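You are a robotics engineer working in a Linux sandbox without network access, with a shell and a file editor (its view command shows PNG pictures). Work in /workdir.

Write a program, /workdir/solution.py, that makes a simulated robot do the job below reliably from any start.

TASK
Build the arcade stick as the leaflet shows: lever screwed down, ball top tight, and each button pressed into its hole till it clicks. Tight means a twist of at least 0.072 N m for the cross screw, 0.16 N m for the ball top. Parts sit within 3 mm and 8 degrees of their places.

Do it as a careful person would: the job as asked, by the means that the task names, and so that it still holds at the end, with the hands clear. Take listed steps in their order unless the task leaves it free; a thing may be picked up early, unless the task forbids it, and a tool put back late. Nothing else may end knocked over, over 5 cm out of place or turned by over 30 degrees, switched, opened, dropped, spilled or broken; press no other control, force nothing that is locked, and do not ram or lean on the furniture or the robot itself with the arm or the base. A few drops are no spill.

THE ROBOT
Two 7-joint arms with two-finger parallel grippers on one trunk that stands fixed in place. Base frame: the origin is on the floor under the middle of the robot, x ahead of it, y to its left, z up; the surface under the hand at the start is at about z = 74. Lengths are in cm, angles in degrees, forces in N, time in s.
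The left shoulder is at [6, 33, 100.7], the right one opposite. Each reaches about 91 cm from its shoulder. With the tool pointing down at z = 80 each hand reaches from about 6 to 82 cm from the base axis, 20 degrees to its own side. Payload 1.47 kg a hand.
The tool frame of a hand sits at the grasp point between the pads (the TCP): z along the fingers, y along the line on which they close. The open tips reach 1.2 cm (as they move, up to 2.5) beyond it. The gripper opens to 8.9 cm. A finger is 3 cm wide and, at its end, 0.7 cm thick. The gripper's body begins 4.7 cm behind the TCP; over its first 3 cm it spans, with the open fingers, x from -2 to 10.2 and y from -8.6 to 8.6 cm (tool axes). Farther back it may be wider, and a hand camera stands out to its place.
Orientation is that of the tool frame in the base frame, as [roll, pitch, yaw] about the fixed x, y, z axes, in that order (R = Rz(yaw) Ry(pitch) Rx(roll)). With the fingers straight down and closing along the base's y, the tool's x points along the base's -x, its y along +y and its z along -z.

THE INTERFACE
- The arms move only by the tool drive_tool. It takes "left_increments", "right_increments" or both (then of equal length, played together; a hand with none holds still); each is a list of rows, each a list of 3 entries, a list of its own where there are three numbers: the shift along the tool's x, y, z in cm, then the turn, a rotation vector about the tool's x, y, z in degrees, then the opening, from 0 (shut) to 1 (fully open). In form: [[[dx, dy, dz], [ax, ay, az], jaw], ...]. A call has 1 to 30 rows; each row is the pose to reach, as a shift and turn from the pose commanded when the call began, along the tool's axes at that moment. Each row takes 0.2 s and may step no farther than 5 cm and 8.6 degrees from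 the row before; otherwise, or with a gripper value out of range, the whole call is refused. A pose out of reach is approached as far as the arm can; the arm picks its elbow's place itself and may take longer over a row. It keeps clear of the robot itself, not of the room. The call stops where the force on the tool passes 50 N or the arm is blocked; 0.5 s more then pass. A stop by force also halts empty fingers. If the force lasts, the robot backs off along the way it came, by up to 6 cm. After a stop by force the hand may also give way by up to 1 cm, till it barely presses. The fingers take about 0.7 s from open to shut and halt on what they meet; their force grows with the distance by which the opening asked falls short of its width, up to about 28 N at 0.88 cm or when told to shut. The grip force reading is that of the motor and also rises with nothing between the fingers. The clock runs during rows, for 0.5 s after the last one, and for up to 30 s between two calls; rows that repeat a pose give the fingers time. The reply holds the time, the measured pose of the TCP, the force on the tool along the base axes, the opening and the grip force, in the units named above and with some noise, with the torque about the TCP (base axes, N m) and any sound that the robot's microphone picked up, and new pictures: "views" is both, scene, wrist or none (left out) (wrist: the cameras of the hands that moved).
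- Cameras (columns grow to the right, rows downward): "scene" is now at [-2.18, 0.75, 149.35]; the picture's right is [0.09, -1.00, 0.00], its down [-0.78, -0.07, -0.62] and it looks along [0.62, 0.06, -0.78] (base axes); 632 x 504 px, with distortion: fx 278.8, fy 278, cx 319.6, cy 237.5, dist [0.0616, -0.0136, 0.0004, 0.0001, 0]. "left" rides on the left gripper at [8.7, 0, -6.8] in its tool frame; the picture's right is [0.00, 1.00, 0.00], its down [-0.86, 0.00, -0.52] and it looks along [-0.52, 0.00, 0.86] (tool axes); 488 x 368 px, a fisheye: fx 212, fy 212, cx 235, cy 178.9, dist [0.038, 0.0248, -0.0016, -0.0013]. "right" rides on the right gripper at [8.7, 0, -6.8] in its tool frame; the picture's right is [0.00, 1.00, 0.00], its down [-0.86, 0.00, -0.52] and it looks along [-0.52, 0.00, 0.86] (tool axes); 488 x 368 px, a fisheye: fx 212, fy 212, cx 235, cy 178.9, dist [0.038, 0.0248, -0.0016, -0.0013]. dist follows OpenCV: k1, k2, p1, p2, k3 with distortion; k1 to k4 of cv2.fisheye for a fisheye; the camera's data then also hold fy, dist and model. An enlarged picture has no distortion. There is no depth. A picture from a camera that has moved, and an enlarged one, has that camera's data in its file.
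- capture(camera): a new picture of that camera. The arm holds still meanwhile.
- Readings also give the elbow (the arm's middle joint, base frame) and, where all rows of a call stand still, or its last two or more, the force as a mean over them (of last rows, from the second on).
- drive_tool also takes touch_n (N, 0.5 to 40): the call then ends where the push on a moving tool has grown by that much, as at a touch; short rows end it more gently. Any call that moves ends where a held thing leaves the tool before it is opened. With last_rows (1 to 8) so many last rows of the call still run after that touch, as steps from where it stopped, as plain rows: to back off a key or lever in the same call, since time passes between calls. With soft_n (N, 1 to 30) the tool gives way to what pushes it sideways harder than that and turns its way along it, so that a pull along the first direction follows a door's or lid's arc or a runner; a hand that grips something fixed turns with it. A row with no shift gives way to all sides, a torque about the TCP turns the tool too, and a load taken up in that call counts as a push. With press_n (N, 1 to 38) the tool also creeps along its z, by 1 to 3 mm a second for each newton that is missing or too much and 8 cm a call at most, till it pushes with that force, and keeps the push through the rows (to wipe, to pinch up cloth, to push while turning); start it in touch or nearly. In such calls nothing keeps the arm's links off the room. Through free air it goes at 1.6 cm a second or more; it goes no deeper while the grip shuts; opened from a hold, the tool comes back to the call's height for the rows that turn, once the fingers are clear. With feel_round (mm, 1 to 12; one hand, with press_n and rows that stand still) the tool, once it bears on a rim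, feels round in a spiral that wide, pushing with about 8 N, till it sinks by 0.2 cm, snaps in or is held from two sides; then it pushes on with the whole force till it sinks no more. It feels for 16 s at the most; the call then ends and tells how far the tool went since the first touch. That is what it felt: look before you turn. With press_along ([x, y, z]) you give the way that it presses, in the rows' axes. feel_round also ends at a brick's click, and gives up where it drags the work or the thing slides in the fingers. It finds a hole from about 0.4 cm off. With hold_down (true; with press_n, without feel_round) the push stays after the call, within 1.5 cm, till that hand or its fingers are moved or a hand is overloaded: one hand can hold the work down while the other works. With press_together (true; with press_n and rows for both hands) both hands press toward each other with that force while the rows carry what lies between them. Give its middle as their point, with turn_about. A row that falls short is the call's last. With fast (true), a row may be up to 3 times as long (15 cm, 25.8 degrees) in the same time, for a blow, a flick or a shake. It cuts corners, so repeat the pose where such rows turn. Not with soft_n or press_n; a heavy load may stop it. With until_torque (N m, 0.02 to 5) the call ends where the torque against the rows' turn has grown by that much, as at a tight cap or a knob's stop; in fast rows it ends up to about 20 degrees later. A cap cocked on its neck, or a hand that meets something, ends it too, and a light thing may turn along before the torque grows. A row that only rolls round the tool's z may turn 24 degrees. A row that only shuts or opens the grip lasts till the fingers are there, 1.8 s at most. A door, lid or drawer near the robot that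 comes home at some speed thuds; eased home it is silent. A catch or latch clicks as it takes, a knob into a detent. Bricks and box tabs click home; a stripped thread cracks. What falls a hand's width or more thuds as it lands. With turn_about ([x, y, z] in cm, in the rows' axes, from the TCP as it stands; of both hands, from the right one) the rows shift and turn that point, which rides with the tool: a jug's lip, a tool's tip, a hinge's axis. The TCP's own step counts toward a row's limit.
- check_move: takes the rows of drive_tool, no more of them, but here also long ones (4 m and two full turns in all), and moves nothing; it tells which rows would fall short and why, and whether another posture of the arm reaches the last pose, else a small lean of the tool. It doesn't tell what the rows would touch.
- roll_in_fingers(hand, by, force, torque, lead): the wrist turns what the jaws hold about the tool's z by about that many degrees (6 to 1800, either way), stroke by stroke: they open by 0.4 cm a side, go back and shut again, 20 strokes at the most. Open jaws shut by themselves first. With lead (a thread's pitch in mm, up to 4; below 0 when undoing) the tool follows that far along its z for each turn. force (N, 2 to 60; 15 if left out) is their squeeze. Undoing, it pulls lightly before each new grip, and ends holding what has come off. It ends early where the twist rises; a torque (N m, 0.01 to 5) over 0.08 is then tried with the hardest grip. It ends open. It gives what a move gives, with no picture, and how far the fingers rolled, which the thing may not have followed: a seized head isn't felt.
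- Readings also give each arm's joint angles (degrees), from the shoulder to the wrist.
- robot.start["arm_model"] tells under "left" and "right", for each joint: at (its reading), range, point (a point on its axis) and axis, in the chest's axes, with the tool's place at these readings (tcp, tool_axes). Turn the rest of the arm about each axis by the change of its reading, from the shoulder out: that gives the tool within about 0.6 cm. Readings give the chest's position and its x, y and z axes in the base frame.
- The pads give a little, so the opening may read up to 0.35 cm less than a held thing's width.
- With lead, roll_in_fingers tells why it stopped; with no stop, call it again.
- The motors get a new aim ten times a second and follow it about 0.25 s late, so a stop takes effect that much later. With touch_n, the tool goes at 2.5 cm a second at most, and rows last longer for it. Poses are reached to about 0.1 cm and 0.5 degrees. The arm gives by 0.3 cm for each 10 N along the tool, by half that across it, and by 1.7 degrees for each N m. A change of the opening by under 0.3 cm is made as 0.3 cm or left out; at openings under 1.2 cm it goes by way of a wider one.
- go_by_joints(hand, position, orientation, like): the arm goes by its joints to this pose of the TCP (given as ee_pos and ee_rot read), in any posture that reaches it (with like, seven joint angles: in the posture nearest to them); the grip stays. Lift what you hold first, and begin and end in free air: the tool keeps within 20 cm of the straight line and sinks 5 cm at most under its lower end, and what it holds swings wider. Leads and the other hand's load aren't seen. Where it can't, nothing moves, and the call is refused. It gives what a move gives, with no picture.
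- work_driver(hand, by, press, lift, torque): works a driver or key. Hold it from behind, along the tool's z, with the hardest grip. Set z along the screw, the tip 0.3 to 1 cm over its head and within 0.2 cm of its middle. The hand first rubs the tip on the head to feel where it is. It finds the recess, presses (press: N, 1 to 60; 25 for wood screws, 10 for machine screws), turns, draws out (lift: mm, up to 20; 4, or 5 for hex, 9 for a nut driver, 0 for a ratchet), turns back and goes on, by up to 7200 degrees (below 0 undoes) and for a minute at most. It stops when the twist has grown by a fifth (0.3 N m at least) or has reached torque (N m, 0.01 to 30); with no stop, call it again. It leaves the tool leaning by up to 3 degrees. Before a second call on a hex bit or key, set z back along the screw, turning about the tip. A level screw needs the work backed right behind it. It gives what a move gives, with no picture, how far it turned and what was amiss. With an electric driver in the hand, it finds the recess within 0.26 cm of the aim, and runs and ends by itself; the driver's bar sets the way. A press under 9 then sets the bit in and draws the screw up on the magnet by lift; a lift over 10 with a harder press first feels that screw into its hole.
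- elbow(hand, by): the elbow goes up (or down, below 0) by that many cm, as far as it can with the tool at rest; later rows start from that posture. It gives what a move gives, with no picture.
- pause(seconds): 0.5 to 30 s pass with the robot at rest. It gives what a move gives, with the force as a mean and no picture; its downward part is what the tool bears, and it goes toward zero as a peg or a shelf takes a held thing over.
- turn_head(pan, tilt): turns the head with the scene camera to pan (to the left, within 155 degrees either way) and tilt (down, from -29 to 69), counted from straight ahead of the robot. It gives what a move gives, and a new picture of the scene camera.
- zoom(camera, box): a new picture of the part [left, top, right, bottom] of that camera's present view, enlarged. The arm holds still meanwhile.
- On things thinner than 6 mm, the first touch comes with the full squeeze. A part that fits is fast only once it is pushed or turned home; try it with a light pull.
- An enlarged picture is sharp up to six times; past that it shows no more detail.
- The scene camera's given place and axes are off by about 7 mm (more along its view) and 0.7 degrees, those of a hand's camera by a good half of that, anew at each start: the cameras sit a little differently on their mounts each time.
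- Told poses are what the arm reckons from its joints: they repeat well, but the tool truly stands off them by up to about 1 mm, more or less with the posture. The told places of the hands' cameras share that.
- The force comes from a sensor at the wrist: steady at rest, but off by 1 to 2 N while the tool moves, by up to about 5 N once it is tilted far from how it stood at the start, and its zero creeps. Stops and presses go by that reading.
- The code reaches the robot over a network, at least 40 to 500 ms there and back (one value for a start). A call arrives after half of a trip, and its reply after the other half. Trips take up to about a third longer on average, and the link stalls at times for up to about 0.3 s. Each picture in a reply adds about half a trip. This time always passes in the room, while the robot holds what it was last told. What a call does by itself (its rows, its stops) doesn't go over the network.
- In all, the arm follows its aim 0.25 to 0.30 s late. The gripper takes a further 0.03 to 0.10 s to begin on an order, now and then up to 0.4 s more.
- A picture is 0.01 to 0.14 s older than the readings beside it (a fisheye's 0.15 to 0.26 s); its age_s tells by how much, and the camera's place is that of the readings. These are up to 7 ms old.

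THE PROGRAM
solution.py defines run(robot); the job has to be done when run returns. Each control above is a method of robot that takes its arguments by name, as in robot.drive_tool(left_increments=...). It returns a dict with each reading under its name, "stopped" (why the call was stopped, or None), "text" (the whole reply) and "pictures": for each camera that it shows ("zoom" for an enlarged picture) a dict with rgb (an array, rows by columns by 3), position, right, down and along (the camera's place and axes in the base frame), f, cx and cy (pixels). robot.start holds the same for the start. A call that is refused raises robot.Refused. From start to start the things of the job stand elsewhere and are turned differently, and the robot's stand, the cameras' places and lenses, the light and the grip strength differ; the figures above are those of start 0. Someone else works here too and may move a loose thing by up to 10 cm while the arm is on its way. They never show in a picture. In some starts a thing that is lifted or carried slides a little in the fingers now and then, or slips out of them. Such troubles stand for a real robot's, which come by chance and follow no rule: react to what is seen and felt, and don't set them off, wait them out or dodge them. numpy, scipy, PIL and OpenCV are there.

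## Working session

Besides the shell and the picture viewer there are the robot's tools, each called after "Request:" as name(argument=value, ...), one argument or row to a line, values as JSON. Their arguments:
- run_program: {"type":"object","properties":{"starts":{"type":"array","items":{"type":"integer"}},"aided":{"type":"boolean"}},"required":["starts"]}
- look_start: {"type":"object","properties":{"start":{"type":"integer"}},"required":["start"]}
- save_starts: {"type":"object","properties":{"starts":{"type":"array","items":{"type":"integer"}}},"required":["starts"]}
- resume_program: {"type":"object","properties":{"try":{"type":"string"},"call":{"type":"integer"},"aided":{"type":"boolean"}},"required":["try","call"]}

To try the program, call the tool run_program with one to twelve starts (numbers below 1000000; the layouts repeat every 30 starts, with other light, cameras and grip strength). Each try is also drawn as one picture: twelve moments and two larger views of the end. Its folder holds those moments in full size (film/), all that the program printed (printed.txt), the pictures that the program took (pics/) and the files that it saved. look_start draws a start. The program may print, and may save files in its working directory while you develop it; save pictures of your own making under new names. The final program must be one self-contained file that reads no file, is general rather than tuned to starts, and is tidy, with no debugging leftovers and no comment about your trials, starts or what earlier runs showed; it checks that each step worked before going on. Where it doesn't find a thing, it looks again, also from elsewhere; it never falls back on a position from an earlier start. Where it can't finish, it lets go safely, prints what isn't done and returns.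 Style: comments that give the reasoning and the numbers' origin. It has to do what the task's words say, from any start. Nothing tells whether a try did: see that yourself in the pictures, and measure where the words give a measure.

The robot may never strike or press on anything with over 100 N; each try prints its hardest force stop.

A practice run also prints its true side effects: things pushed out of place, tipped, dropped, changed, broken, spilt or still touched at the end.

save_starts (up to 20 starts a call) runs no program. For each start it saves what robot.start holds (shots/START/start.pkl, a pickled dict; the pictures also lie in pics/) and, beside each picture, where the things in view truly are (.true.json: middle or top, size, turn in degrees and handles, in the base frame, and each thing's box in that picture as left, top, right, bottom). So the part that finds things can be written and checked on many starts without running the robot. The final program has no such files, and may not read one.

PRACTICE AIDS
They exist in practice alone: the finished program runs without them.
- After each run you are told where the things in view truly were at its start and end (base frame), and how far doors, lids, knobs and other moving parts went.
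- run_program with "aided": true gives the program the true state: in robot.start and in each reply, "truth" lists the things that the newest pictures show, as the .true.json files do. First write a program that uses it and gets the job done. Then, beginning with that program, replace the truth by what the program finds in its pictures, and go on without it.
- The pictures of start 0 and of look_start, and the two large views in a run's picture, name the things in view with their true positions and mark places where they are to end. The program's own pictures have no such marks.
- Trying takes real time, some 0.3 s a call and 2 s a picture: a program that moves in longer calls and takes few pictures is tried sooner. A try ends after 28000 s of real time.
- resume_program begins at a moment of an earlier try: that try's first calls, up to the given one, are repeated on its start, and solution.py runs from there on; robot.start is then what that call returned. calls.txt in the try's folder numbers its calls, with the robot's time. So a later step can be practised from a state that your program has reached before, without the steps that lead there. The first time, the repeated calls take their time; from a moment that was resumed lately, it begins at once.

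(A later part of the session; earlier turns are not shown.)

```bash
cd /workdir; cat dev/p2_view.py dev/p3_parts.py
```

```text
# ---------------------------------------------------------------- pictures

class View:
    """An enlarged picture (these have no distortion), with its camera's true place.

    `error` is how the camera sits on its mount: a turn and a shift along the camera's told axes.
    """

    def __init__(self, picture, error):
        self.rgb = picture['rgb'].astype(np.float32)
        self.told_eye = np.array(picture['position'], float)
        told = np.array([picture['right'], picture['down'], picture['along']], float).T
        self.told_axes = Rotation.from_matrix(told).as_matrix()
        self.f, self.centre = picture['f'], np.array([picture['cx'], picture['cy']])
        self.floor = 0.0        # what lies under this height is inside something, and can't be seen
        self.correct(error)

    def correct(self, error):
        self.axes = self.told_axes @ turn(error[:3])
        self.eye = self.told_eye + self.told_axes @ error[3:]

    def project(self, points):
        local = (points - self.eye) @ self.axes
        return self.centre + self.f * local[..., :2] / np.maximum(local[..., 2:], 1e-3)

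    def rays(self, pixels):
        flat = (np.asarray(pixels, float) - self.centre) / self.f
        return unit(np.concatenate([flat, np.ones_like(flat[..., :1])], -1) @ self.axes.T)

    def on_plane(self, pixels, z):
        rays = self.rays(pixels)
        return self.eye + rays * (z - self.eye[2]) / np.minimum(rays[..., 2:], -1e-3)

    def scale(self, point):
        """Pixels per cm at a point."""
        return self.f / ((point - self.eye) @ self.axes[:, 2])

    def shows(self, pixels, border=2):
        size = np.array(self.rgb.shape[1::-1])
        return ((pixels >= border) & (pixels <= size - 1 - border)).all(-1)

    def colours(self, pixels, image=None):
        """The picture's values at these pixels (an array of any shape), interpolated."""
        image = self.rgb if image is None else image
        grid = pixels.astype(np.float32).reshape(-1, *pixels.shape[-2:])
        values = cv2.remap(image, grid[..., 0], grid[..., 1], cv2.INTER_LINEAR, borderMode=cv2.BORDER_REPLICATE)
        return values.reshape(*pixels.shape[:-1], *image.shape[2:])


class Camera:
    """Takes enlarged pictures of places in the room."""

    def __init__(self, robot, name, hand=None):
        self.robot, self.name, self.hand = robot, name, hand
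        self.error = np.zeros(6)
        self.lens = robot.start['pictures'][name]
        self.place = self.lens['position'], np.array([self.lens[k] for k in ('right', 'down', 'along')]).T
        if hand:
            self.mount = hand.to_tool(self.place[0]), hand.axes.T @ self.place[1]

    def eyes(self, positions, axes):
        """Where a hand's camera is at these poses of the tool."""
        return positions + axes @ self.mount[0]

    def pixels(self, points):
        """Where points lie in the whole, distorted picture."""
        eye, axes = (self.hand.to_base(self.mount[0]), self.hand.axes @ self.mount[1]) if self.hand else self.place
        x, y, z = ((points - eye - axes @ self.error[3:]) @ axes @ turn(self.error[:3])).T
        k, off_axis = self.lens['dist'], np.hypot(x, y) + 1e-9
        if self.lens['model'] == 'fisheye':
            angle = np.arctan2(off_axis, z)
            radius = angle * (1 + sum(k[i] * angle ** (2 * i + 2) for i in range(4)))
        else:
            radius = off_axis / z
            radius = radius * (1 + k[0] * radius ** 2 + k[1] * radius ** 4)
        return np.c_[self.lens['cx'] + self.lens['f'] * radius * x / off_axis,
                     self.lens['cy'] + self.lens['fy'] * radius * y / off_axis]

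    def look(self, point, radius):
        """A picture that takes in `radius` round a point."""
        if self.hand:
            # Hand pictures are up to 0.26 s old, so the arm has to have been still for that long.
            self.hand.read(self.robot.pause(seconds=0.5))
        middle, *rim = self.pixels(np.vstack([point, point + radius * np.eye(3)]))
        size = np.array(self.lens['rgb'].shape[1::-1])
        half = np.clip(np.linalg.norm(rim - middle, axis=1).max(), 28, 130 if self.hand else 200)    # 28: enlarged six times
        middle = np.clip(middle, half, size - half)
        reply = self.robot.zoom(camera=self.name, box=np.r_[middle - half, middle + half].tolist())
        view = View(reply['pictures']['zoom'], self.error)
        view.tool = self.hand and (self.hand.position, self.hand.axes, self.hand.width)
        view.load = self.hand.held.spheres() if self.hand and self.hand.held else NOTHING
        return view


# ---------------------------------------------------------------- fitting outlines to pictures

def circle(centre, radius, axes=np.eye(3), count=36):
    """Points of a circle about the z of `axes`, each with its tangent: an array (count, 2, 3)."""
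    angles = (np.arange(count) + 0.5) * 2 * np.pi / count
    out = np.c_[np.cos(angles), np.sin(angles)] @ axes[:, :2].T
    return np.stack([centre + radius * out, np.cross(axes[:, 2], out)], 1)


def segment(start, end, count):
    """Points of a straight edge with their tangents, keeping off the corners."""
    share = np.linspace(0.1, 0.9, count)[:, None]
    return np.stack([start + share * (end - start), np.tile(unit(end - start), (count, 1))], 1)


def rectangle(centre, length, width, axes, count):
    corners = centre + (np.array([(1, -1), (1, 1), (-1, 1), (-1, -1), (1, -1)]) * [length / 2, width / 2]) @ axes[:, :2].T
    return np.vstack([segment(a, b, count) for a, b in zip(corners[:-1], corners[1:])])


def edge_normals(view, outline):
    """Pixels of an outline, and the normals that point out of it (seen from above, if it is level)."""
    pixels = view.project(outline[:, 0])
    along = unit(view.project(outline[:, 0] + 0.01 * outline[:, 1]) - pixels)
    return pixels, np.c_[-along[:, 1], along[:, 0]]


def find_edges(view, outline, reach, rising=0):
    """For each point of an outline, the picture's best edge within `reach` pixels across it.

    `rising` is 1 where the picture must get lighter along the normal, -1 darker, 0 if either may be.
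    Returns the edges' pixels, the normals, and the edges' strengths (grey levels per pixel).
    """
    pixels, normals = edge_normals(view, outline)
    reach = int(math.ceil(reach))
    across = np.arange(-reach - 4, reach + 5)
    spots = pixels[:, None] + across[:, None] * normals[:, None]
    along = normals[:, None, ::-1] * [1.5, -1.5]
    profile = np.mean([view.colours(spots + k * along) for k in (-1, 0, 1)], 0)
    slope = ndimage.gaussian_filter1d(profile, 1.2, axis=1, order=1, mode='nearest')
    rising = np.broadcast_to(rising, len(outline))[:, None]
    strength = np.where(rising == 0, np.sqrt((slope ** 2).mean(2)), rising * slope.mean(2))
    peak = (strength >= np.roll(strength, 1, 1)) & (strength > np.roll(strength, -1, 1)) & (np.abs(across) <= reach)
    # The root keeps a strong edge nearby from outbidding a fair one in the right place.
    merit = np.where(peak, np.sqrt(np.maximum(strength, 0)) * np.exp(-(across / (reach + 1.0)) ** 2), 0)
    best, rows = np.clip(merit.argmax(1), 1, len(across) - 2), np.arange(len(outline))
    before, at, after = (strength[rows, best + k] for k in (-1, 0, 1))
    offset = across[best] + np.clip((after - before) / (4 * at - 2 * before - 2 * after + 1e-6), -1, 1)
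    found = pixels + offset[:, None] * normals
    return found, normals, np.where((merit.max(1) > 0) & view.shows(found, 4), at, 0)


EDGE_FLOOR = 1.2    # grey levels per pixel; the grain of the pictures stays under this


def fit(views, shape, guess, spread, reaches):
    """Moves a shape's parameters till its outline lies on the edges in the views.

    shape(parameters, view) gives the outline; with details=True also which of its points can be seen
    and how the picture changes across them. `spread` is how far each parameter may lie from the
    guess, `reaches` how far (in cm) edges are sought in each round. Returns the parameters and the
    share of the visible outline that lies within a pixel and a half of an edge.
    """
    guess, spread = np.array(guess, float), np.array(spread, float)
    now = guess.copy()
    for reach in (*reaches, None):
        targets, visible = [], 0
        for view in views:
            outline, seen, rising = shape(now, view, details=True)
            seen = seen & view.shows(view.project(outline[:, 0]), 5)
            pixels = 2 if reach is None else max(2.5, reach * view.scale(outline[:, 0].mean(0)))
            found, normals, strength = find_edges(view, outline, pixels, rising)
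            keep = seen & (strength > EDGE_FLOOR)
            visible += seen.sum()
            targets.append((view, keep, found[keep], normals[keep], np.minimum(1, strength[keep] / 4),
                            np.full(keep.sum(), max(0.7, pixels / 4))))

        def misses(parameters):
            return np.concatenate([((view.project(shape(parameters, view)[keep, 0]) - found) * normals).sum(1)
                                   for view, keep, found, normals, _, _ in targets])

        if reach is None:
            return now, float((np.abs(misses(now)) < 1.5).sum() / max(visible, 1))
        trust, usual = (np.concatenate([target[k] for target in targets]) for k in (4, 5))
        miss = misses(now)
        slopes = np.array([(misses(now + step) - miss) / 1e-3 for step in np.diag(spread * 1e-3)]).T
        change = np.zeros(len(now))
        for _ in range(6):
            # Neighbouring points share their errors, so four of them count as one.
            weight = trust / usual ** 2 / (1 + ((miss + slopes @ change) / usual) ** 2) / 4
            change = -np.linalg.solve((slopes.T * weight) @ slopes + np.eye(len(now)),
                                      (slopes.T * weight) @ miss + (now - guess) / spread)
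        now = now + change * spread


def meets_box(starts, rays, low, high):
    """Which rays, from their starts on, pass through an axis-aligned box."""
    ends = (np.array([low, high], float)[:, None] - starts) / np.where(np.abs(rays) < 1e-9, 1e-9, rays)
    return np.maximum(ends.min(0).max(1), 0) < ends.max(0).min(1)


def meets_cylinder(starts, rays, bottom, top, radius):
    """Which rays, from their starts on, pass through a cylinder about z."""
    ends = (np.array([[bottom], [top]]) - starts[:, 2]) / np.where(np.abs(rays[:, 2]) < 1e-9, 1e-9, rays[:, 2])
    speed = (rays[:, :2] ** 2).sum(1) + 1e-12
    nearest = -(starts[:, :2] * rays[:, :2]).sum(1) / speed
    inside = nearest ** 2 - ((starts[:, :2] ** 2).sum(1) - radius ** 2) / speed
    half = np.sqrt(np.maximum(inside, 0))
    return (inside > 0) & (np.maximum(np.maximum(ends.min(0), nearest - half), 0) < np.minimum(ends.max(0), nearest + half))


def behind_hand(view, points):
    """Which points the camera's own fingers and gripper hide, or what they hold."""
    if not view.tool:
        return np.zeros(len(points), bool)
    position, axes, width = view.tool
    starts, rays = (points - position) @ axes, (view.eye - points) @ axes
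    pad, tip = width / 2, tip_reach(width)
    hidden = meets_box(starts, rays, (-2.3, -5.3, -20), (2.3, 5.3, -4.5))
    for side in ([1, 1, 1], [1, -1, 1]):
        for low, high in (((-1.6, pad - 0.03, tip - 4.6), (1.6, pad + 0.8, tip + 0.1)),           # pad
                          ((-0.9, pad, tip - 5.5), (0.9, pad + 1.35, tip - 0.75)),                # rib
                          ((-1.8, pad - 0.25, tip - 10), (1.8, pad + 4.5, tip - 4.4))):           # knuckles
            hidden |= meets_box(starts * side, rays * side, low, high)
    for *centre, radius in view.load:
        hidden |= np.linalg.norm(np.cross(centre - starts, unit(rays)), axis=1) < 0.85 * radius
    return hidden


class Solid:
    """A part made of cylinders about its z (bottom, top, radius) and boxes (low, high corner).

    Its outline consists of the cylinders' sides, any `lines`, sharp `rims` (height, radius) and `rounds`:
    rims (height, radius) that are rounded off by a third number, which is below 0 for a lower edge.
    """

    def __init__(self, cylinders=(), rims=(), boxes=(), lines=np.zeros((0, 2, 3)), rising=0, rounds=()):
        self.cylinders, self.boxes, self.rising, self.rounds = cylinders, boxes, rising, rounds
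        self.lines = np.vstack([lines] + [circle(z * UP, r, count=int(np.clip(30 * r, 20, 40))) for z, r in rims])

    def outline(self, origin, axes, view, details=False):
        eye = (view.eye - origin) @ axes
        lines, blunt = [self.lines], [np.zeros(len(self.lines), bool)]
        for z, radius, corner in self.rounds:
            # A round edge shows only where the line of sight grazes it.
            rim = circle((z - corner) * UP, radius - abs(corner), count=40)
            out, sight = np.cross(rim[:, 1], UP), eye - rim[:, 0]
            slope = np.arctan(-(out * sight).sum(1) / sight[:, 2])[:, None]
            rim[:, 0] += abs(corner) * (np.cos(slope) * out + np.sin(slope) * UP)
            lines.append(rim)
            blunt.append(slope[:, 0] * np.sign(corner) < -0.1)
        for bottom, top, radius in self.cylinders:
            aside = math.degrees(math.acos(min(1, radius / (math.hypot(eye[0], eye[1]) + 1e-9))))
            for side in (-aside, aside):
                foot = radius * heading(bearing(eye) + side)
                lines.append(segment(foot + bottom * UP, foot + top * UP, int(np.clip(5 * (top - bottom) / radius, 2, 12))))
                blunt.append(np.zeros(len(lines[-1]), bool))
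        local = np.vstack(lines)
        outline = local @ axes.T
        outline[:, 0] += origin
        if not details:
            return outline
        starts, slack = local[:, 0], 0.015      # so that no face hides its own edges
        hidden = np.concatenate(blunt) | behind_hand(view, outline[:, 0]) | (outline[:, 0, 2] < view.floor)
        for bottom, top, radius in self.cylinders:
            hidden |= meets_cylinder(starts, eye - starts, bottom + slack, top - slack, radius - slack)
        for low, high in self.boxes:
            hidden |= meets_box(starts, eye - starts, np.add(low, slack), np.subtract(high, slack))
        return outline, ~hidden, self.rising


EDGE_WAYS = 12


def edge_maps(rgb, blur):
    """For each of twelve directions, how clearly the picture has an edge across it (0 to 1)."""
    # Logarithms make an edge count as much in the shade as in the light.
    smooth = cv2.GaussianBlur(np.log(rgb + 25), (0, 0), blur)
    dx, dy = (cv2.Sobel(smooth, cv2.CV_32F, *order, ksize=3) * (blur + 1) / 8 for order in ((1, 0), (0, 1)))
    xx, xy, yy = (dx * dx).mean(2), (dx * dy).mean(2), (dy * dy).mean(2)
    slopes = [np.sqrt(np.maximum(c * c * xx + 2 * c * s * xy + s * s * yy, 0))
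              for c, s, _ in (heading(180 * k / EDGE_WAYS).tolist() for k in range(EDGE_WAYS))]
    # The slope along the edge counts against it, so that mere clutter scores low.
    return np.array([np.maximum(slope - 1.5 * along, 0) / (slope + 0.03)
                     for slope, along in zip(slopes, np.roll(slopes, EDGE_WAYS // 2, 0))])


def trials(view, solid, poses, span, grain, directions=LEVEL):
    """Tries a solid in each pose (origin, axes), shifted by up to `span` along two directions.

    Yields (score, origin, axes) for each pose's best shift. `grain` is the shifts' step in cm.
    """
    scale = view.scale(poses[0][0])
    maps = np.pad(edge_maps(view.rgb, max(1.0, 0.8 * grain * scale)), ((0, 0), (1, 1), (1, 1)))
    steps = np.arange(-round(span / grain), round(span / grain) + 1) * grain
    shifts = np.stack(np.meshgrid(steps, steps), -1).reshape(-1, 2)
    for origin, axes in poses:
        outline, seen, _ = solid.outline(origin, axes, view, details=True)
        if seen.sum() < 12:
            yield 0.0, origin, axes
            continue
        pixels, normals = edge_normals(view, outline[seen])
        way = np.round(np.arctan2(normals[:, 1], normals[:, 0]) * EDGE_WAYS / np.pi).astype(int) % EDGE_WAYS
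        moves = np.array([(view.project(outline[seen, 0] + 0.1 * d) - pixels) / 0.1 for d in directions])
        spots = (pixels + np.tensordot(shifts, moves, 1) + 1.5).astype(np.int32)
        scores = maps[way, spots[..., 1].clip(0, maps.shape[1] - 1), spots[..., 0].clip(0, maps.shape[2] - 1)].mean(1)
        yield float(scores.max()), origin + shifts[scores.argmax()] @ directions, axes


def search(*arguments):
    """The best of the trials."""
    return max(trials(*arguments), key=lambda item: item[0])


def settle(views, solid, origin, axes, shifts, turns, reaches, pivot=np.zeros(3)):
    """Fits a solid's pose. It may move by about each of `shifts`, and turn round its point `pivot` by each of `turns`.

    Returns the origin, the axes and the share of the outline that was found.
    """
    shifts, turns = np.reshape(shifts, (-1, 3)), np.reshape(turns, (-1, 3))

    def pose(amounts):
        turned = turn(amounts[len(shifts):] @ turns) @ axes
        return origin + amounts[:len(shifts)] @ shifts + (axes - turned) @ pivot, turned

    count = len(shifts) + len(turns)
    amounts, share = fit(views, lambda amounts, view, details=False: solid.outline(*pose(amounts), view, details),
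                         np.zeros(count), np.ones(count), reaches)
    return (*pose(amounts), share)


# ---------------------------------------------------------------- the parts
# All sizes were measured by fitting these outlines to close pictures from several sides.

# The case's frame lies in the middle of its top, with x from the lever's end to the buttons' end.
CASE_TOP = TABLE + 5.2
CASE_LENGTH, CASE_WIDTH = 29.0, 18.0
SQUARE_HOLE, SQUARE_SIDE = np.array([-8.0, 0, 0]), 3.48
SCREW_HOLES = [SQUARE_HOLE + [0, 3.4, 0], SQUARE_HOLE - [0, 3.4, 0]]
# The buttons in the leaflet's order (steps 6 to 8), each with its hole's place and radius.
BUTTON_HOLES = {name: (np.array([x, y, 0.0]), radius) for name, x, y, radius in (
    ('white', 3.2, 6.4, 1.2), ('grey', 7.7, 6.4, 1.2),
    ('red', 2.0, 0.4, 1.5), ('yellow', 6.0, 1.6, 1.5), ('green', 10.2, 1.6, 1.5),
    ('blue', 1.4, -4.0, 1.5), ('orange', 5.6, -2.8, 1.5), ('pink', 9.8, -2.8, 1.5))}


def case_solid(filled=()):
    """The case's top: the cream disc, and the dark holes that aren't `filled` yet."""
    disc = circle(np.array([-7.7, -0.05, 0]), 5.6, count=48)
    holes = [circle(place, radius, count=20) for name, (place, radius) in BUTTON_HOLES.items() if name not in filled]
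    if 'lever' not in filled:
        holes += [rectangle(SQUARE_HOLE, SQUARE_SIDE, SQUARE_SIDE, np.eye(3), 8)]
        holes += [circle(place, 0.25, count=10) for place in SCREW_HOLES]
    lines = np.vstack([disc] + holes)
    return Solid(lines=lines, rising=np.where(np.arange(len(lines)) < len(disc), -1, 1))


# The lever's frame lies under its foot, with y along the plate.
PLATE_TOP, PLATE_WIDTH, PLATE_LENGTH = 3.25, 4.4, 8.8
LEVER_HEIGHT = 7.4
PLATE_OUTLINE = np.vstack([rectangle(PLATE_TOP * UP, PLATE_WIDTH, PLATE_LENGTH, np.eye(3), 14)]
                          + [circle(np.array([0, y, PLATE_TOP]), 0.3, count=12) for y in (-3.4, 3.4)])
LEVER_BODY = 3.24       # the side of the cube under the plate; its edges are bevelled by 0.15
LEVER_UNDERSIDE = np.vstack(
    [rectangle(3.0 * UP, PLATE_WIDTH, PLATE_LENGTH, np.eye(3), 14), rectangle(0 * UP, 2.94, 2.94, np.eye(3), 6)]
    + [segment(np.array([x, y, 0.15]), np.array([x, y, 3.0]), 6) for x in (-1.62, 1.62) for y in (-1.62, 1.62)])
LEVER = Solid([(PLATE_TOP, 3.45, 0.9), (3.45, 6.35, 0.45), (6.35, LEVER_HEIGHT, 0.3)], [(3.45, 0.9), (6.35, 0.45)],
              [((-2.2, -4.4, 3.0), (2.2, 4.4, PLATE_TOP)), ((-1.62, -1.62, 0.15), (1.62, 1.62, 3.0))],
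              np.vstack([PLATE_OUTLINE, LEVER_UNDERSIDE]))
PLATE_HOLE = Solid(lines=circle(np.zeros(3), 0.3, count=24), rising=1)

# A screw's frame lies under its head, with z from the tip to the head. Lying, it rests on the head's
# rim and on its tip, 80 degrees from upright.
SCREW_LENGTH, HEAD_RADIUS = 1.4, 0.448
SCREW = Solid([(-1.27, 0, 0.236), (0, 0.28, HEAD_RADIUS), (0.28, 0.423, 0.368)],
              [(-1.295, 0.233), (0, HEAD_RADIUS), (0.28, HEAD_RADIUS), (0.423, 0.368), (0.423, 0.287)])


def tipped(yaw, tilt):
    """Axes of a part whose z leans by `tilt` toward the heading `yaw`."""
    return turn(yaw * UP) @ turn([0, tilt, 0])


# What the camera sees of the fully open fingers, in the tool frame: ends, outer and inner edges.
FINGER_OUTLINE = np.vstack([
    segment(*(np.array(edge) * [1, side, 1])[::-side], 5) for side in (1, -1) for edge in (
        ((1.5, 4.75, 1.0), (1.5, 5.2, 1.0)), ((1.5, 5.24, 0.9), (1.5, 5.24, -0.3)), ((-1.5, 4.48, -1.0), (-1.5, 4.48, 0.7)))])


def calibrate(hand, origin, axes, views):
    """Finds how a hand's camera sits on its mount, from `views` and pictures of the case with the hand turned.

    The case stays put and the fingers ride along, so whatever makes them seem out of place is the
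    mount's error. Returns the case's pose as this arm reckons it.
    """
    camera, shoulder, solid, close = hand.camera, hand.arm.shoulder, case_solid(), []
    outward, distance = bearing(origin - shoulder), level_gap(origin, shoulder)
    for facing, height, lean in ((-140, 16, 0), (-70, 16, 0), (0, 16, 0), (0, 11, 25), (70, 16, 0), (140, 16, 0)):
        # Beyond 60 cm the hand stays nearer and tips outward, so that it can turn and still see the case.
        back = max(distance - 60, 0)
        position = origin + height * UP - back * heading(outward) - 0.2 * lean * heading(outward)
        tool = turn(-1.8 * back * heading(outward + 90)) @ tool_axes(outward + facing, lean)
        if hand.travel(position, tool):
            close.append(camera.look(origin, 14))
    if len(close) < 3:
        raise Failed(f'the {hand.name} hand cannot look at the case from enough sides')
    found = [search(view, solid, [(origin, turn(a * UP) @ axes) for a in range(-6, 7, 2)], 3, 0.15) for view in close]
    origin = np.median([place for _, place, _ in found], 0)
    yaw = bearing(np.mean([turned[:, 0] for _, _, turned in found], 0))
    views = close + views

    def shape(values, view, details=False):
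        view.correct(values[:6])
        place = at_height(values[6:8], CASE_TOP) + values[9:].reshape(-1, 3)[views.index(view)]
        outline, seen, rising = solid.outline(place, turn(values[8] * UP), view, True)
        fingers = FINGER_OUTLINE @ view.tool[1].T + [view.tool[0], np.zeros(3)]
        outline, always = np.vstack([outline, fingers]), np.ones(len(fingers), bool)
        return (outline, np.r_[seen, always], np.r_[rising, always]) if details else outline

    # The mount is off by about 0.4 degrees and 0.4 cm, and each posture by 0.4 mm, by the robot's description.
    values, share = fit(views, shape, np.r_[np.zeros(6), origin[:2], yaw, np.zeros(3 * len(views))],
                        [0.5] * 3 + [0.4] * 3 + [1, 1, 2] + [0.04] * 3 * len(views), (1.0, 0.7, 0.4, 0.3, 0.2, 0.1))
    if share < 0.5:
        raise Failed(f'the {hand.name} camera could not be matched to the case')
    camera.error = values[:6]
    for view in views:
        view.correct(camera.error)
    return at_height(values[6:8], CASE_TOP), turn(values[8] * UP)


def mirrored(count, *edges):
    """Straight edges, each with its mirror images in x and y."""
    return np.vstack([segment(*np.array(edge) * [x, y, 1], count) for x in (-1, 1) for y in (-1, 1) for edge in edges])


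# The driver's frame lies at its tip, which stands 0.6 above the table in the block. The green end of its bar
# points along y; pushed in, it sets the driver to drive in.
DRIVER_TIP, DRIVER_LENGTH, DRIVER_SIDE = TABLE + 0.6, 22.1, 4.2
DRIVER_CROSS = np.vstack([segment(*(np.array([(x, -0.12 * side, DRIVER_LENGTH) for x in (0.12, 0.6)]) @ turn(a * UP))[::side], 4)
                          for a in (0, 90, 180, 270) for side in (-1, 1)])       # painted white on its top
DRIVER_TOP = rectangle(21.65 * UP, 4.12, 4.12, np.eye(3), 10)
DRIVER_SIDES = mirrored(10, ((2.08, 1.6, 12), (2.08, 1.6, 17)))
DRIVER_CHIN = mirrored(8, ((0.7, 1.91, 11.4), (1.4, 1.91, 11.4)))       # the lower edge of its body
DRIVER_RED_END = np.array([(0, -y, z) for y in (2.6, 2.9, 3.2) for z in (9.9, 10.5)])
DRIVER_BIT = mirrored(4, ((0.02, 0, 0), (0.3, 0, 0.85)), ((0.3, 0, 0.85), (0.3, 0, 2.4)), ((0.34, 0, 2.8), (0.34, 0, 4.2)))


def driver_solid(*outlines):
    return Solid(boxes=[((-2.0, -1.55, 11.4), (2.0, 1.55, 21.6))], lines=np.vstack(outlines),
                 rising=np.concatenate([np.full(len(lines), -(lines is DRIVER_CROSS)) for lines in outlines]))


# The washer's frame lies in the middle of its upper face; on its peg that is 3 above the table.
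WASHER_RADIUS, WASHER_TOP = 1.9, TABLE + 3.0
WASHER = Solid(rounds=[(0, WASHER_RADIUS, 0.01), (-0.2, WASHER_RADIUS, -0.01)], rising=1)


# The ball's frame lies in its middle; its hole is in a flat, 1.6 down its z.
BALL_RADIUS, BALL_FLAT = 1.75, 1.6


class Ball:
    """The ball top's outline: that of a sphere about its frame's origin."""

    @staticmethod
    def outline(origin, axes, view, details=False):
        distance = np.linalg.norm(view.eye - origin)
        toward = (view.eye - origin) / distance
        across = unit(np.cross(view.axes[:, 1], toward))
        outline = circle(origin + toward * BALL_RADIUS ** 2 / distance,
                         BALL_RADIUS * math.sqrt(1 - (BALL_RADIUS / distance) ** 2),
                         np.array([across, np.cross(toward, across), toward]).T, 48)
        return (outline, ~behind_hand(view, outline[:, 0]), 0) if details else outline


# A button's frame lies under its foot. Both sizes have the same profile, counted from their hole's radius.
FLANGE_BOTTOM, FLANGE_BEYOND, BUTTON_HEIGHT = 2.415, 0.176, 3.155


def button_solid(hole):
    body, flange, cap = hole - 0.015, hole + FLANGE_BEYOND, hole - 0.25
    return Solid([(0.41, FLANGE_BOTTOM, body), (FLANGE_BOTTOM, 2.66, flange), (2.66, 2.99, cap)],
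                 [(FLANGE_BOTTOM, flange), (2.79, hole - 0.2)],
                 rounds=[(0, body, -0.41), (2.785, flange, 0.13), (BUTTON_HEIGHT, cap, 0.17)])
```

```bash
cd /workdir; cat dev/p4_find.py
```

```text
# ---------------------------------------------------------------- finding things on the table

class Kind:
    """How one kind of thing looks from above, and what room it takes.

    As it is first found, its frame lies at height `z`. `flat` is its clearest outline, which lies
    in one level plane; `probe` are points in that plane that have its `colour`. It looks the same
    again when turned by `period` degrees (0 for a round thing). Upright it fills `prisms` (x, y, top,
    length, width, radius); carried or tipped over it lies within `spheres` (x, y, z, radius). A loose
    part can lie in each of `rests`, given as {tilt: height of its frame}; the first is how it is needed.
    It tilts about its y, but for the rests that are `endways`.
    """

    def __init__(self, solid, z, flat, probe, colour, period, prisms, spheres=NOTHING, rests=(), endways=()):
        self.solid, self.z, self.flat, self.probe = solid, z, flat, probe[:, 0]
        self.colour, self.period, self.prisms, self.spheres = np.array(colour), period, prisms, np.array(spheres)
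        self.size, self.rests = np.linalg.norm(flat[:, 0, :2], axis=1).max(), dict(rests)
        self.needed, self.endways, self.middle = next(iter(rests), 0), endways, flat[0, 0, 2] * UP
        self.centre = self.spheres[:, :3].mean(0) if len(spheres) else self.middle

    def nearest_rest(self, axes):
        return min(self.rests, key=lambda tilt: abs(tilt - tilt_of(axes)), default=0)

    def resting(self, floor, yaw, tilt):
        """Its pose when it lies on the point `floor`."""
        axes = tipped(yaw, tilt) @ turn(90 * (tilt in self.endways) * UP)
        return floor + self.rests[tilt] * UP - axes @ self.centre * [1, 1, 0], axes

    def blocks(self, origin, axes):
        if axes[2, 2] < 0.9:
            centres = origin + self.spheres[:, :3] @ axes.T
            return [Block(centre, centre[2] + radius, radius=radius) for centre, radius in zip(centres, self.spheres[:, 3])]
        return [Block(origin + axes @ [x, y, 0], origin[2] + top, length, width, bearing(axes[:, 0]), radius)
                for x, y, top, length, width, radius in self.prisms]


def ring(z, radius, count=24):
    return circle(z * UP, radius, count=count)


def button_kind(name, colour):
    hole = BUTTON_HOLES[name][1]
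    flat = np.vstack([ring(3.0, hole + 0.145), ring(3.0, hole - 0.25)])
    return Kind(button_solid(hole), TABLE, flat, ring(3.0, 0.6, 8), colour, 0,
                [(0, 0, BUTTON_HEIGHT, 0, 0, hole + FLANGE_BEYOND)], [(0, 0, z, hole + 0.2) for z in (1.0, 2.2)],
                {0: 0, 85: hole - 0.05, 180: BUTTON_HEIGHT})


def wooden_kind(length, width, top, colour, extras):
    flat = rectangle(top * UP, length, width, np.eye(3), 16)
    probe = rectangle(top * UP, length - 1.5, width - 1.2, np.eye(3), 4)
    return Kind(Solid(lines=flat), TABLE, flat, probe, colour, 180, [(0, 0, top, length, width, 0)] + extras)


# Colours are logarithms of ratios to the table's: brightness, red over green, blue over green.
BUTTON_COLOURS = dict(white=(0.45, 0.02, -0.02), grey=(-0.1, 0, 0), red=(-0.45, 1.05, 0.02),
                      yellow=(0, 0.16, -1.1), green=(-0.3, -0.6, -0.5), blue=(-0.25, -0.4, 0.5),
                      orange=(-0.15, 0.55, -0.72), pink=(0.24, 0.42, 0.17))
BLOCK_HEIGHT, RACK_HEIGHT, RACK_PEGS = 7.0, 1.6, (-6, -1.4)
SCREWS = ('first screw', 'second screw')
KINDS = {
    'case': Kind(case_solid(), CASE_TOP, case_solid().lines[::2], circle(SQUARE_HOLE, 4.5, count=8), (0.38, 0.04, -0.2),
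                 360, [(0, 0, 0, CASE_LENGTH, CASE_WIDTH, 0)]),
    'driver': Kind(driver_solid(DRIVER_TOP, DRIVER_CROSS, DRIVER_SIDES, DRIVER_CHIN), DRIVER_TIP,
                   np.vstack([DRIVER_TOP, DRIVER_CROSS]), ring(21.8, 1.3, 8), (-0.42, -0.63, -0.43), 90,
                   [(0, 0, DRIVER_LENGTH, DRIVER_SIDE, DRIVER_SIDE, 0), (0, 0, 11, 1.2, 6.8, 0)],
                   [(0, 0, z, 0.6) for z in (0.5, 2, 3.5, 5, 6.5)] + [(0, 0, 8.5, 1.6), (0, 0, 11.5, 3.5), (0, 0, 15, 3)]),
    'block': wooden_kind(10.5, 7, BLOCK_HEIGHT, (-0.16, 0.18, -0.35), []),
    'rack': wooden_kind(16, 5, RACK_HEIGHT, (-0.05, 0.15, -0.22), [(x, 0, 3.3, 0, 0, 0.5) for x in RACK_PEGS]),
    'washer': Kind(WASHER, WASHER_TOP, ring(0, WASHER_RADIUS), ring(0, 1.2, 8), (-0.75, 0, 0), 0,
                   [(0, 0, 0, 0, 0, WASHER_RADIUS)], [(*point, 0.6) for point in ring(-0.1, 1.35, 8)[:, 0]], {0: 0.2}),
    'lever': Kind(LEVER, TABLE, np.vstack([PLATE_OUTLINE, ring(PLATE_TOP, 0.9, 16)]), ring(PLATE_TOP, 0.7, 8),
                  (-0.65, 0, 0), 180, [(0, 0, PLATE_TOP, PLATE_WIDTH, PLATE_LENGTH, 0), (0, 0, LEVER_HEIGHT, 0, 0, 0.5)],
                  [(0, 0, 1.7, 2.5), (0, 0, 6.4, 1.1)] + [(x, y, 3.1, 1.4) for x in (-1.2, 1.2) for y in (-3.4, 3.4)],
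                  {0: 0, 80: 1.65, 115: 3.37, 47: 1.17, 135: 5.41}, endways=(47, 135)),
    **{name: button_kind(name, colour) for name, colour in BUTTON_COLOURS.items()},
    'ball': Kind(Ball, TABLE + 1.66, ring(0, BALL_RADIUS + 0.05), ring(0, 1.1, 8), (-0.62, 1.2, 0.04), 0,
                 [(0, 0, BALL_RADIUS, 0, 0, BALL_RADIUS)], [(0, 0, 0, BALL_RADIUS)], dict.fromkeys(range(0, 181, 5), 1.66)),
    **{name: Kind(SCREW, TABLE + 0.45, ring(-0.48, 1.0), ring(0, 0.1), (0, 0, 0), 360,
                  [(0, 0, 0.45, 0, 0, HEAD_RADIUS)], [(0, 0, 0.1, 0.55), (0, 0, -0.9, 0.55)],
                  {80: 0.45, 180: 0.42, 0: SCREW_LENGTH})
       for name in SCREWS}}


def tints(view):
    """Each pixel's colour against the table's, which fills most of any wide view."""
    logs = np.log(view.rgb + 10)
    red, green, blue = np.moveaxis(logs - np.median(logs[::8, ::8], (0, 1)), 2, 0)
    return np.dstack([(red + green + blue) / 3, red - green, blue - green]).astype(np.float32)


def likeness(tint, colour):
    """How well tints match a colour, from 0 to 1. Gloss takes up to two fifths off a colour's strength."""
    spread = np.r_[0.18, 0.1, 0.1] + 0.25 * np.abs([min(colour[0], 0), colour[1], colour[2]])
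    return np.exp(-0.5 * (((tint - colour) / spread) ** 2).sum(-1)).astype(np.float32)


def uncovered(view, blocks, margin):
    """A picture that is 1 where none of these blocks, grown by `margin`, is in the way, else 0."""
    free = np.ones(view.rgb.shape[:2], np.float32)
    for block in blocks:
        out = circle(np.zeros(3), 1.0, count=16)[:, 0, :2]
        rim = block.centre[:2] + (np.sign(out) * block.half + out * (block.radius + margin)) @ block.axes.T
        corners = np.vstack([np.c_[rim, np.full(len(rim), TABLE)], np.c_[rim + block.lean, np.full(len(rim), block.top + margin)]])
        corners = corners[(corners - view.eye) @ view.axes[:, 2] > 1]
        if len(corners):
            cv2.fillConvexPoly(free, cv2.convexHull(view.project(corners).astype(np.int32)), 0)
    return free


# The part of the table that the arms can work on.
WORK_LOW, WORK_HIGH = np.array([24.0, -68.0]), np.array([98.0, 68.0])


def level_grid(view, z, grain, low, high):
    """Points of a level plane, between `low` and `high`, as far as the view may show them."""
    rows, columns = view.rgb.shape[:2]
    corners = view.on_plane([(0, 0), (columns, 0), (0, rows), (columns, rows)], z)[:, :2]
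    low, high = np.maximum(low, corners.min(0)), np.minimum(high, corners.max(0))
    x, y = np.meshgrid(*(np.arange(a, b, grain) for a, b in zip(low, high)), indexing='ij')
    return np.dstack([x, y, np.full_like(x, z)])


def sweep(view, kind, others, low, high):
    """Slides and turns a kind's flat outline over a view. Returns the three best poses, as (origin, axes)."""
    grain = 0.15 if kind.size < 3 else 0.3
    points = level_grid(view, kind.z + kind.flat[0, 0, 2], grain, low - kind.size, high + kind.size)
    if min(points.shape[:2]) < 8:
        return []
    pixels = view.project(points)
    free = view.colours(pixels, uncovered(view, others, 0)) * view.shows(pixels)
    border = math.ceil(kind.size / grain) + 1
    edges = np.pad(edge_maps(view.colours(pixels), 1.0) * free, ((0, 0), (border, border), (border, border)))
    alike = np.pad(likeness(view.colours(pixels, tints(view)), kind.colour) * free, border)
    rows, columns = free.shape

    def mean_at(images, offsets):
        starts = np.round(offsets[:, :2] / grain).astype(int) + border
        return sum(image[r:r + rows, c:c + columns] for image, (r, c) in zip(images, starts)) / len(starts)

    yaws = np.arange(0, max(kind.period, 1), 2 * math.degrees(grain / kind.size))
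    best, best_yaw = np.zeros(free.shape), np.zeros(free.shape)
    for yaw in yaws:
        axes = turn(yaw * UP)
        flat = kind.flat @ axes.T
        ways = np.round(np.arctan2(-flat[:, 1, 1], flat[:, 1, 0]) * EDGE_WAYS / np.pi).astype(int) % EDGE_WAYS
        score = mean_at([edges[way] for way in ways], flat[:, 0]) * np.sqrt(mean_at([alike] * len(kind.probe), kind.probe @ axes.T))
        best_yaw[score > best] = yaw
        best = np.maximum(best, score)
    best *= ((points[..., :2] >= low) & (points[..., :2] <= high)).all(-1)
    poses = []
    while len(poses) < 3 and best.max() > 0.08:
        peak = np.unravel_index(best.argmax(), best.shape)
        poses.append((at_height(points[peak], kind.z), turn(best_yaw[peak] * UP)))
        best[np.linalg.norm(points - points[peak], axis=2) < 2.5] = 0
    return poses


def sightings(views, kind, others, low=WORK_LOW, high=WORK_HIGH):
    """Where the views may show a thing of this kind: (score, origin, axes), best first."""
    found = []
    for view in views:
        tint = tints(view)
        for origin, axes in sweep(view, kind, others, low, high):
            turns = (-4, -2, -1, 0, 1, 2, 4) if kind.period else (0,)
            score, origin, axes = search(view, kind.solid, [(origin, turn(a * UP) @ axes) for a in turns], 0.6, 0.1)
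            origin, axes, share = settle([view], kind.solid, origin, axes, 0.2 * LEVEL, [UP] if kind.period else [], (0.15,))
            colours = view.colours(view.project(origin + kind.probe @ axes.T)[None], tint)
            found.append((score * share * math.sqrt(likeness(colours, kind.colour).mean()), origin, axes))
    return sorted(found, key=lambda item: -item[0])


# The leaflet is an A3 sheet that leans back by 27 degrees. Its frame lies in the middle of its lower edge.
LEAFLET_AXES = turn([63, 0, 0])
LEAFLET = Solid(lines=rectangle(14.85 * LEAFLET_AXES[:, 1], 42, 29.7, LEAFLET_AXES, 24), rising=-1)


class LeafletBlock(Block):
    """The room that the leaflet takes: its front leans back, and its stand reaches 20 behind the lower edge."""

    def __init__(self, origin, axes, margin):
        self.slope = LEAFLET_AXES[1:, 1]
        super().__init__(origin + 10 * axes[:, 1], TABLE + 29.7 * self.slope[1], 42, 20, bearing(axes[:, 0]), margin)
        self.lean = 29.7 * self.slope[0] * axes[:2, 1]

    def distance(self, points):
        along, behind = np.moveaxis((points[..., :2] - self.centre[:2]) @ self.axes, -1, 0)
        ahead = (points[..., 2] - TABLE) * self.slope[0] - (behind + self.half[1]) * self.slope[1]
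        return np.maximum(super().distance(points),
                          np.hypot(np.maximum(ahead, 0), np.maximum(np.abs(along) - self.half[0], 0)) - self.radius)


def find_leaflet(overview, views):
    """The leaflet's pose: roughly from the head camera, which sees all of it, then from the hands' views."""
    poses = [(np.array([x, y, TABLE]), turn(yaw * UP))
             for x in range(72, 100, 8) for y in range(-40, 41, 8) for yaw in range(-120, -59, 3)]
    _, origin, axes = search(overview, LEAFLET, poses, 4, 0.4)
    origin, axes, _ = settle([overview], LEAFLET, origin, axes, LEVEL, [2 * UP], (0.8, 0.4))
    poses = [(origin, turn(a * UP) @ axes) for a in (-1, 0, 1)]
    _, place, turned = max((search(view, LEAFLET, poses, 3, 0.15) for view in views), key=lambda item: item[0])
    # The hands see its lower edge only, which tells how far off it stands but not how far to the side.
    return settle(views, LEAFLET, origin + (place - origin) @ axes[:, 1] * axes[:, 1], turned,
                  2 * LEVEL, [2 * UP], (2.5, 1.0, 0.5))[:2]


def specks(views, kind, blocks, floor, near):
    """Places where a thing of this kind, however it lies, may stand out from a bare level surface.

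    The clearest come first, and among them those close to any of the places `near`.
    """
    found, size = [], 1.0 if kind.solid is SCREW else 2.5
    for view in views:
        points = level_grid(view, floor + 0.35 * size, 0.1 * size, WORK_LOW, WORK_HIGH)
        if min(points.shape[:2]) < 30:
            continue
        pixels = view.project(points)
        tint = view.colours(pixels, tints(view))
        free = view.colours(pixels, uncovered(view, blocks, 0.45)) * view.shows(pixels, 6)
        # A median over three times the size keeps shadows and edges, and wipes the thing out.
        plain = (cv2.medianBlur(np.clip(128 + 100 * tint, 0, 255).astype(np.uint8), 31).astype(np.float32) - 128) / 100
        odd = np.abs(tint - plain)[..., 0] if kind.solid is SCREW else np.linalg.norm(tint - plain, axis=2)
        alike = 1 if kind.solid is SCREW else likeness(tint, kind.colour)      # a screw only mirrors other things
        strength = cv2.GaussianBlur(odd * alike * free, (0, 0), 3.5)
        bare = (odd * alike < 0.1) & ((np.abs(tint) < [0.5, 0.08, 0.08]).all(2) | (floor > TABLE))
        round_about = np.round(circle(np.zeros(3), 16, count=16)[:, 0, :2]).astype(int)
        for peak in np.argwhere((strength == ndimage.maximum_filter(strength, 15)) & (strength > 0.03)):
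            rows, columns = np.clip(peak + round_about, 0, np.array(free.shape) - 1).T
            line = strength[rows, columns].reshape(2, -1).min(0).max()     # an edge goes on to both sides
            merit, place = (strength[tuple(peak)] - line) * bare[rows, columns].mean() ** (2 / size), points[tuple(peak)]
            if merit > 0.035 / size and not behind_hand(view, place + ring(0, size, 8)[:, 0]).any():
                found.append((merit / (10 + min((level_gap(place, other) for other in near), default=0)), place))
    return [place for _, place in sorted(found, key=lambda item: -item[0])]


# Points of the case's top in its own frame, a millimetre apart, and which of them lie clear of the buttons' holes.
TOP_GRID = np.dstack([*np.mgrid[-14.2:14.25:0.1, -8.7:8.75:0.1], np.zeros((285, 175))])
TOP_CLOSED = np.all([np.linalg.norm(TOP_GRID - hole, axis=2) > radius + 0.15 for hole, radius in BUTTON_HOLES.values()], 0)


def top_pictures(views, solid, origin, axes, blocks):
    """The case's top from each view that shows it, laid on TOP_GRID, with a picture that is 1 where it can be seen."""
    pictures = []
    for view in views:
        place, turned, share = settle([view], solid, origin, axes, 0.15 * np.eye(3), [0.5 * UP], (0.5, 0.3, 0.15))
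        pixels = view.project(place + TOP_GRID @ turned.T)
        seen = TOP_CLOSED & view.shows(pixels) & (view.colours(pixels, uncovered(view, blocks, 0.2)) == 1)
        if share > 0.5 and seen.mean() > 0.1:
            pictures.append((cv2.GaussianBlur(view.colours(pixels) / np.median(view.rgb), (0, 0), 1), seen.astype(np.float32)))
    return pictures


def top_changes(before, after):
    """Places in the case's frame where its top has changed, the clearest first. On the print, a screw shows in no other way."""
    least = np.full(TOP_CLOSED.shape, np.inf)
    for (old, seen_then), (new, seen_now) in itertools.product(before, after):
        seen = (seen_then * seen_now)[..., None]

        def mean(picture, blur=8):
            return cv2.GaussianBlur(picture * seen, (0, 0), blur) / (cv2.GaussianBlur(seen, (0, 0), blur)[..., None] + 1e-6)

        # Gloss and shade change the level and the contrast smoothly, so those are matched within 8 mm of each point.
        level_then, level_now = mean(old), mean(new)
        gain = (mean(old * new) - level_then * level_now + 0.01) / (mean(old * old) - level_then ** 2 + 0.01)
        change = mean(np.abs(new - level_now - gain * (old - level_then)), 3).mean(2)
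        least = np.where(seen[..., 0] > 0, np.minimum(least, change), least)       # a true change shows in every pair
    least[least == np.inf] = 0
    peaks = (least == ndimage.maximum_filter(least, 25)) & (least > 0.05)       # a screw gives about 0.15
    return TOP_GRID[peaks][np.argsort(-least[peaks])]


def screw_matches(view, poses, holes):
    """For each pose of a screw, how well its silhouette matches a close view, and its origin where that is best.

    A screw mirrors the table, so its edges are faint; but it is full of fine detail, and the table has none.
    The case's print has, but isn't grey. `holes` gives each screw's hole, and whether that screw is in it.
    """
    scale, light, logs = view.scale(poses[0][0]), np.log(view.rgb.mean(2) + 25), np.log(view.rgb + 10)
    fine, coarse = (cv2.GaussianBlur(light, (0, 0), size * scale) for size in (0.02, 0.06))
    detail = cv2.GaussianBlur(np.abs(fine - coarse), (0, 0), 0.05 * scale)
    colour = cv2.GaussianBlur(np.linalg.norm(logs - logs[..., 1:2], axis=2), (0, 0), 0.04 * scale)
    busy = detail / (detail + 0.012) * np.exp(-(colour / 0.28) ** 2)
    for place, filled in holes:       # a black hole would pass for a head, as would the screw in it
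        pixel = view.project(place)
        if view.shows(pixel, -50) and (filled or view.colours(pixel[None]).mean() < 0.3 * np.median(view.rgb)):
            cv2.circle(busy, pixel.astype(int).tolist(), int(0.55 * scale), 0.15, -1)
    shrink = 25 / scale         # 25 pixels to the cm are enough
    busy = cv2.resize(busy, None, fx=shrink, fy=shrink, interpolation=cv2.INTER_AREA)
    rims = [np.vstack([ring(z, radius + 0.08, 16)[:, 0] for z in (bottom - 0.08, top + 0.08)])
            for bottom, top, radius in SCREW.cylinders]
    for origin, axes in poses:
        middle = origin + axes @ KINDS[SCREWS[0]].centre
        pattern = np.zeros((71, 71), np.float32)
        for rim in rims:
            pixels = 35 + shrink * (view.project(origin + rim @ axes.T) - view.project(middle))
            cv2.fillConvexPoly(pattern, cv2.convexHull(np.round(pixels).astype(np.int32)), 1)
        scores = cv2.matchTemplate(cv2.copyMakeBorder(busy, *[15] * 4, cv2.BORDER_REPLICATE),
                                   cv2.GaussianBlur(pattern, (0, 0), 1), cv2.TM_CCOEFF_NORMED)
        _, score, _, corner = cv2.minMaxLoc(scores)
        yield score, origin + view.on_plane((np.add(corner, 35 - 15) + 0.5) / shrink - 0.5, middle[2]) - middle, axes


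def driver_by_cross(view, origin, axes, across):
    """The origin of a held driver that may have slid: where the arms of its cross are lighter than the gaps."""
    star = np.array([(0.55 if angle % 90 else 0.4) * heading(angle) + DRIVER_LENGTH * UP for angle in range(0, 360, 45)])
    places = origin + np.array([aside * across + up * UP for aside in (-0.08, 0, 0.08) for up in np.arange(-2.5, 1.5, 0.03)])
    red = view.colours(view.project(places[:, None] + star @ axes.T))[..., 0]
    return places[(red[:, ::2].min(1) - red[:, 1::2].max(1)).argmax()]


def ball_axes(looks):
    """How the ball lies, from views of it with its middle in each. If no hole shows, that must be underneath."""
    axes = np.array([tipped(yaw, tilt) for tilt in range(30, 180, 3)
                     for yaw in np.arange(0, 360, 3 / math.sin(math.radians(tilt)))])
    inside, around = (np.einsum('nab,kb->nka', axes, ring(-BALL_FLAT, radius, 8)[:, 0]) for radius in (0.17, 0.55))
    darkness, weights = [], []
    for view, middle in looks:
        dark, light = (np.log(view.colours(view.project(middle + points))[..., 0] + 10) for points in (inside, around))
        darkness.append(np.percentile(light, 25, axis=1) - dark.mean(1))
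        # A view counts by how squarely it would face the hole.
        weights.append(np.clip((unit(middle + inside[:, 0] - view.eye) * axes[:, :, 2]).sum(1) - 0.2, 0, 0.5))
    score = (np.array(darkness) * weights).sum(0) / (np.sum(weights, 0) + 0.05)
    return axes[score.argmax()] if score.max() > 0.22 else np.eye(3)      # the hole gives 0.4 or more, gloss under 0.1
```

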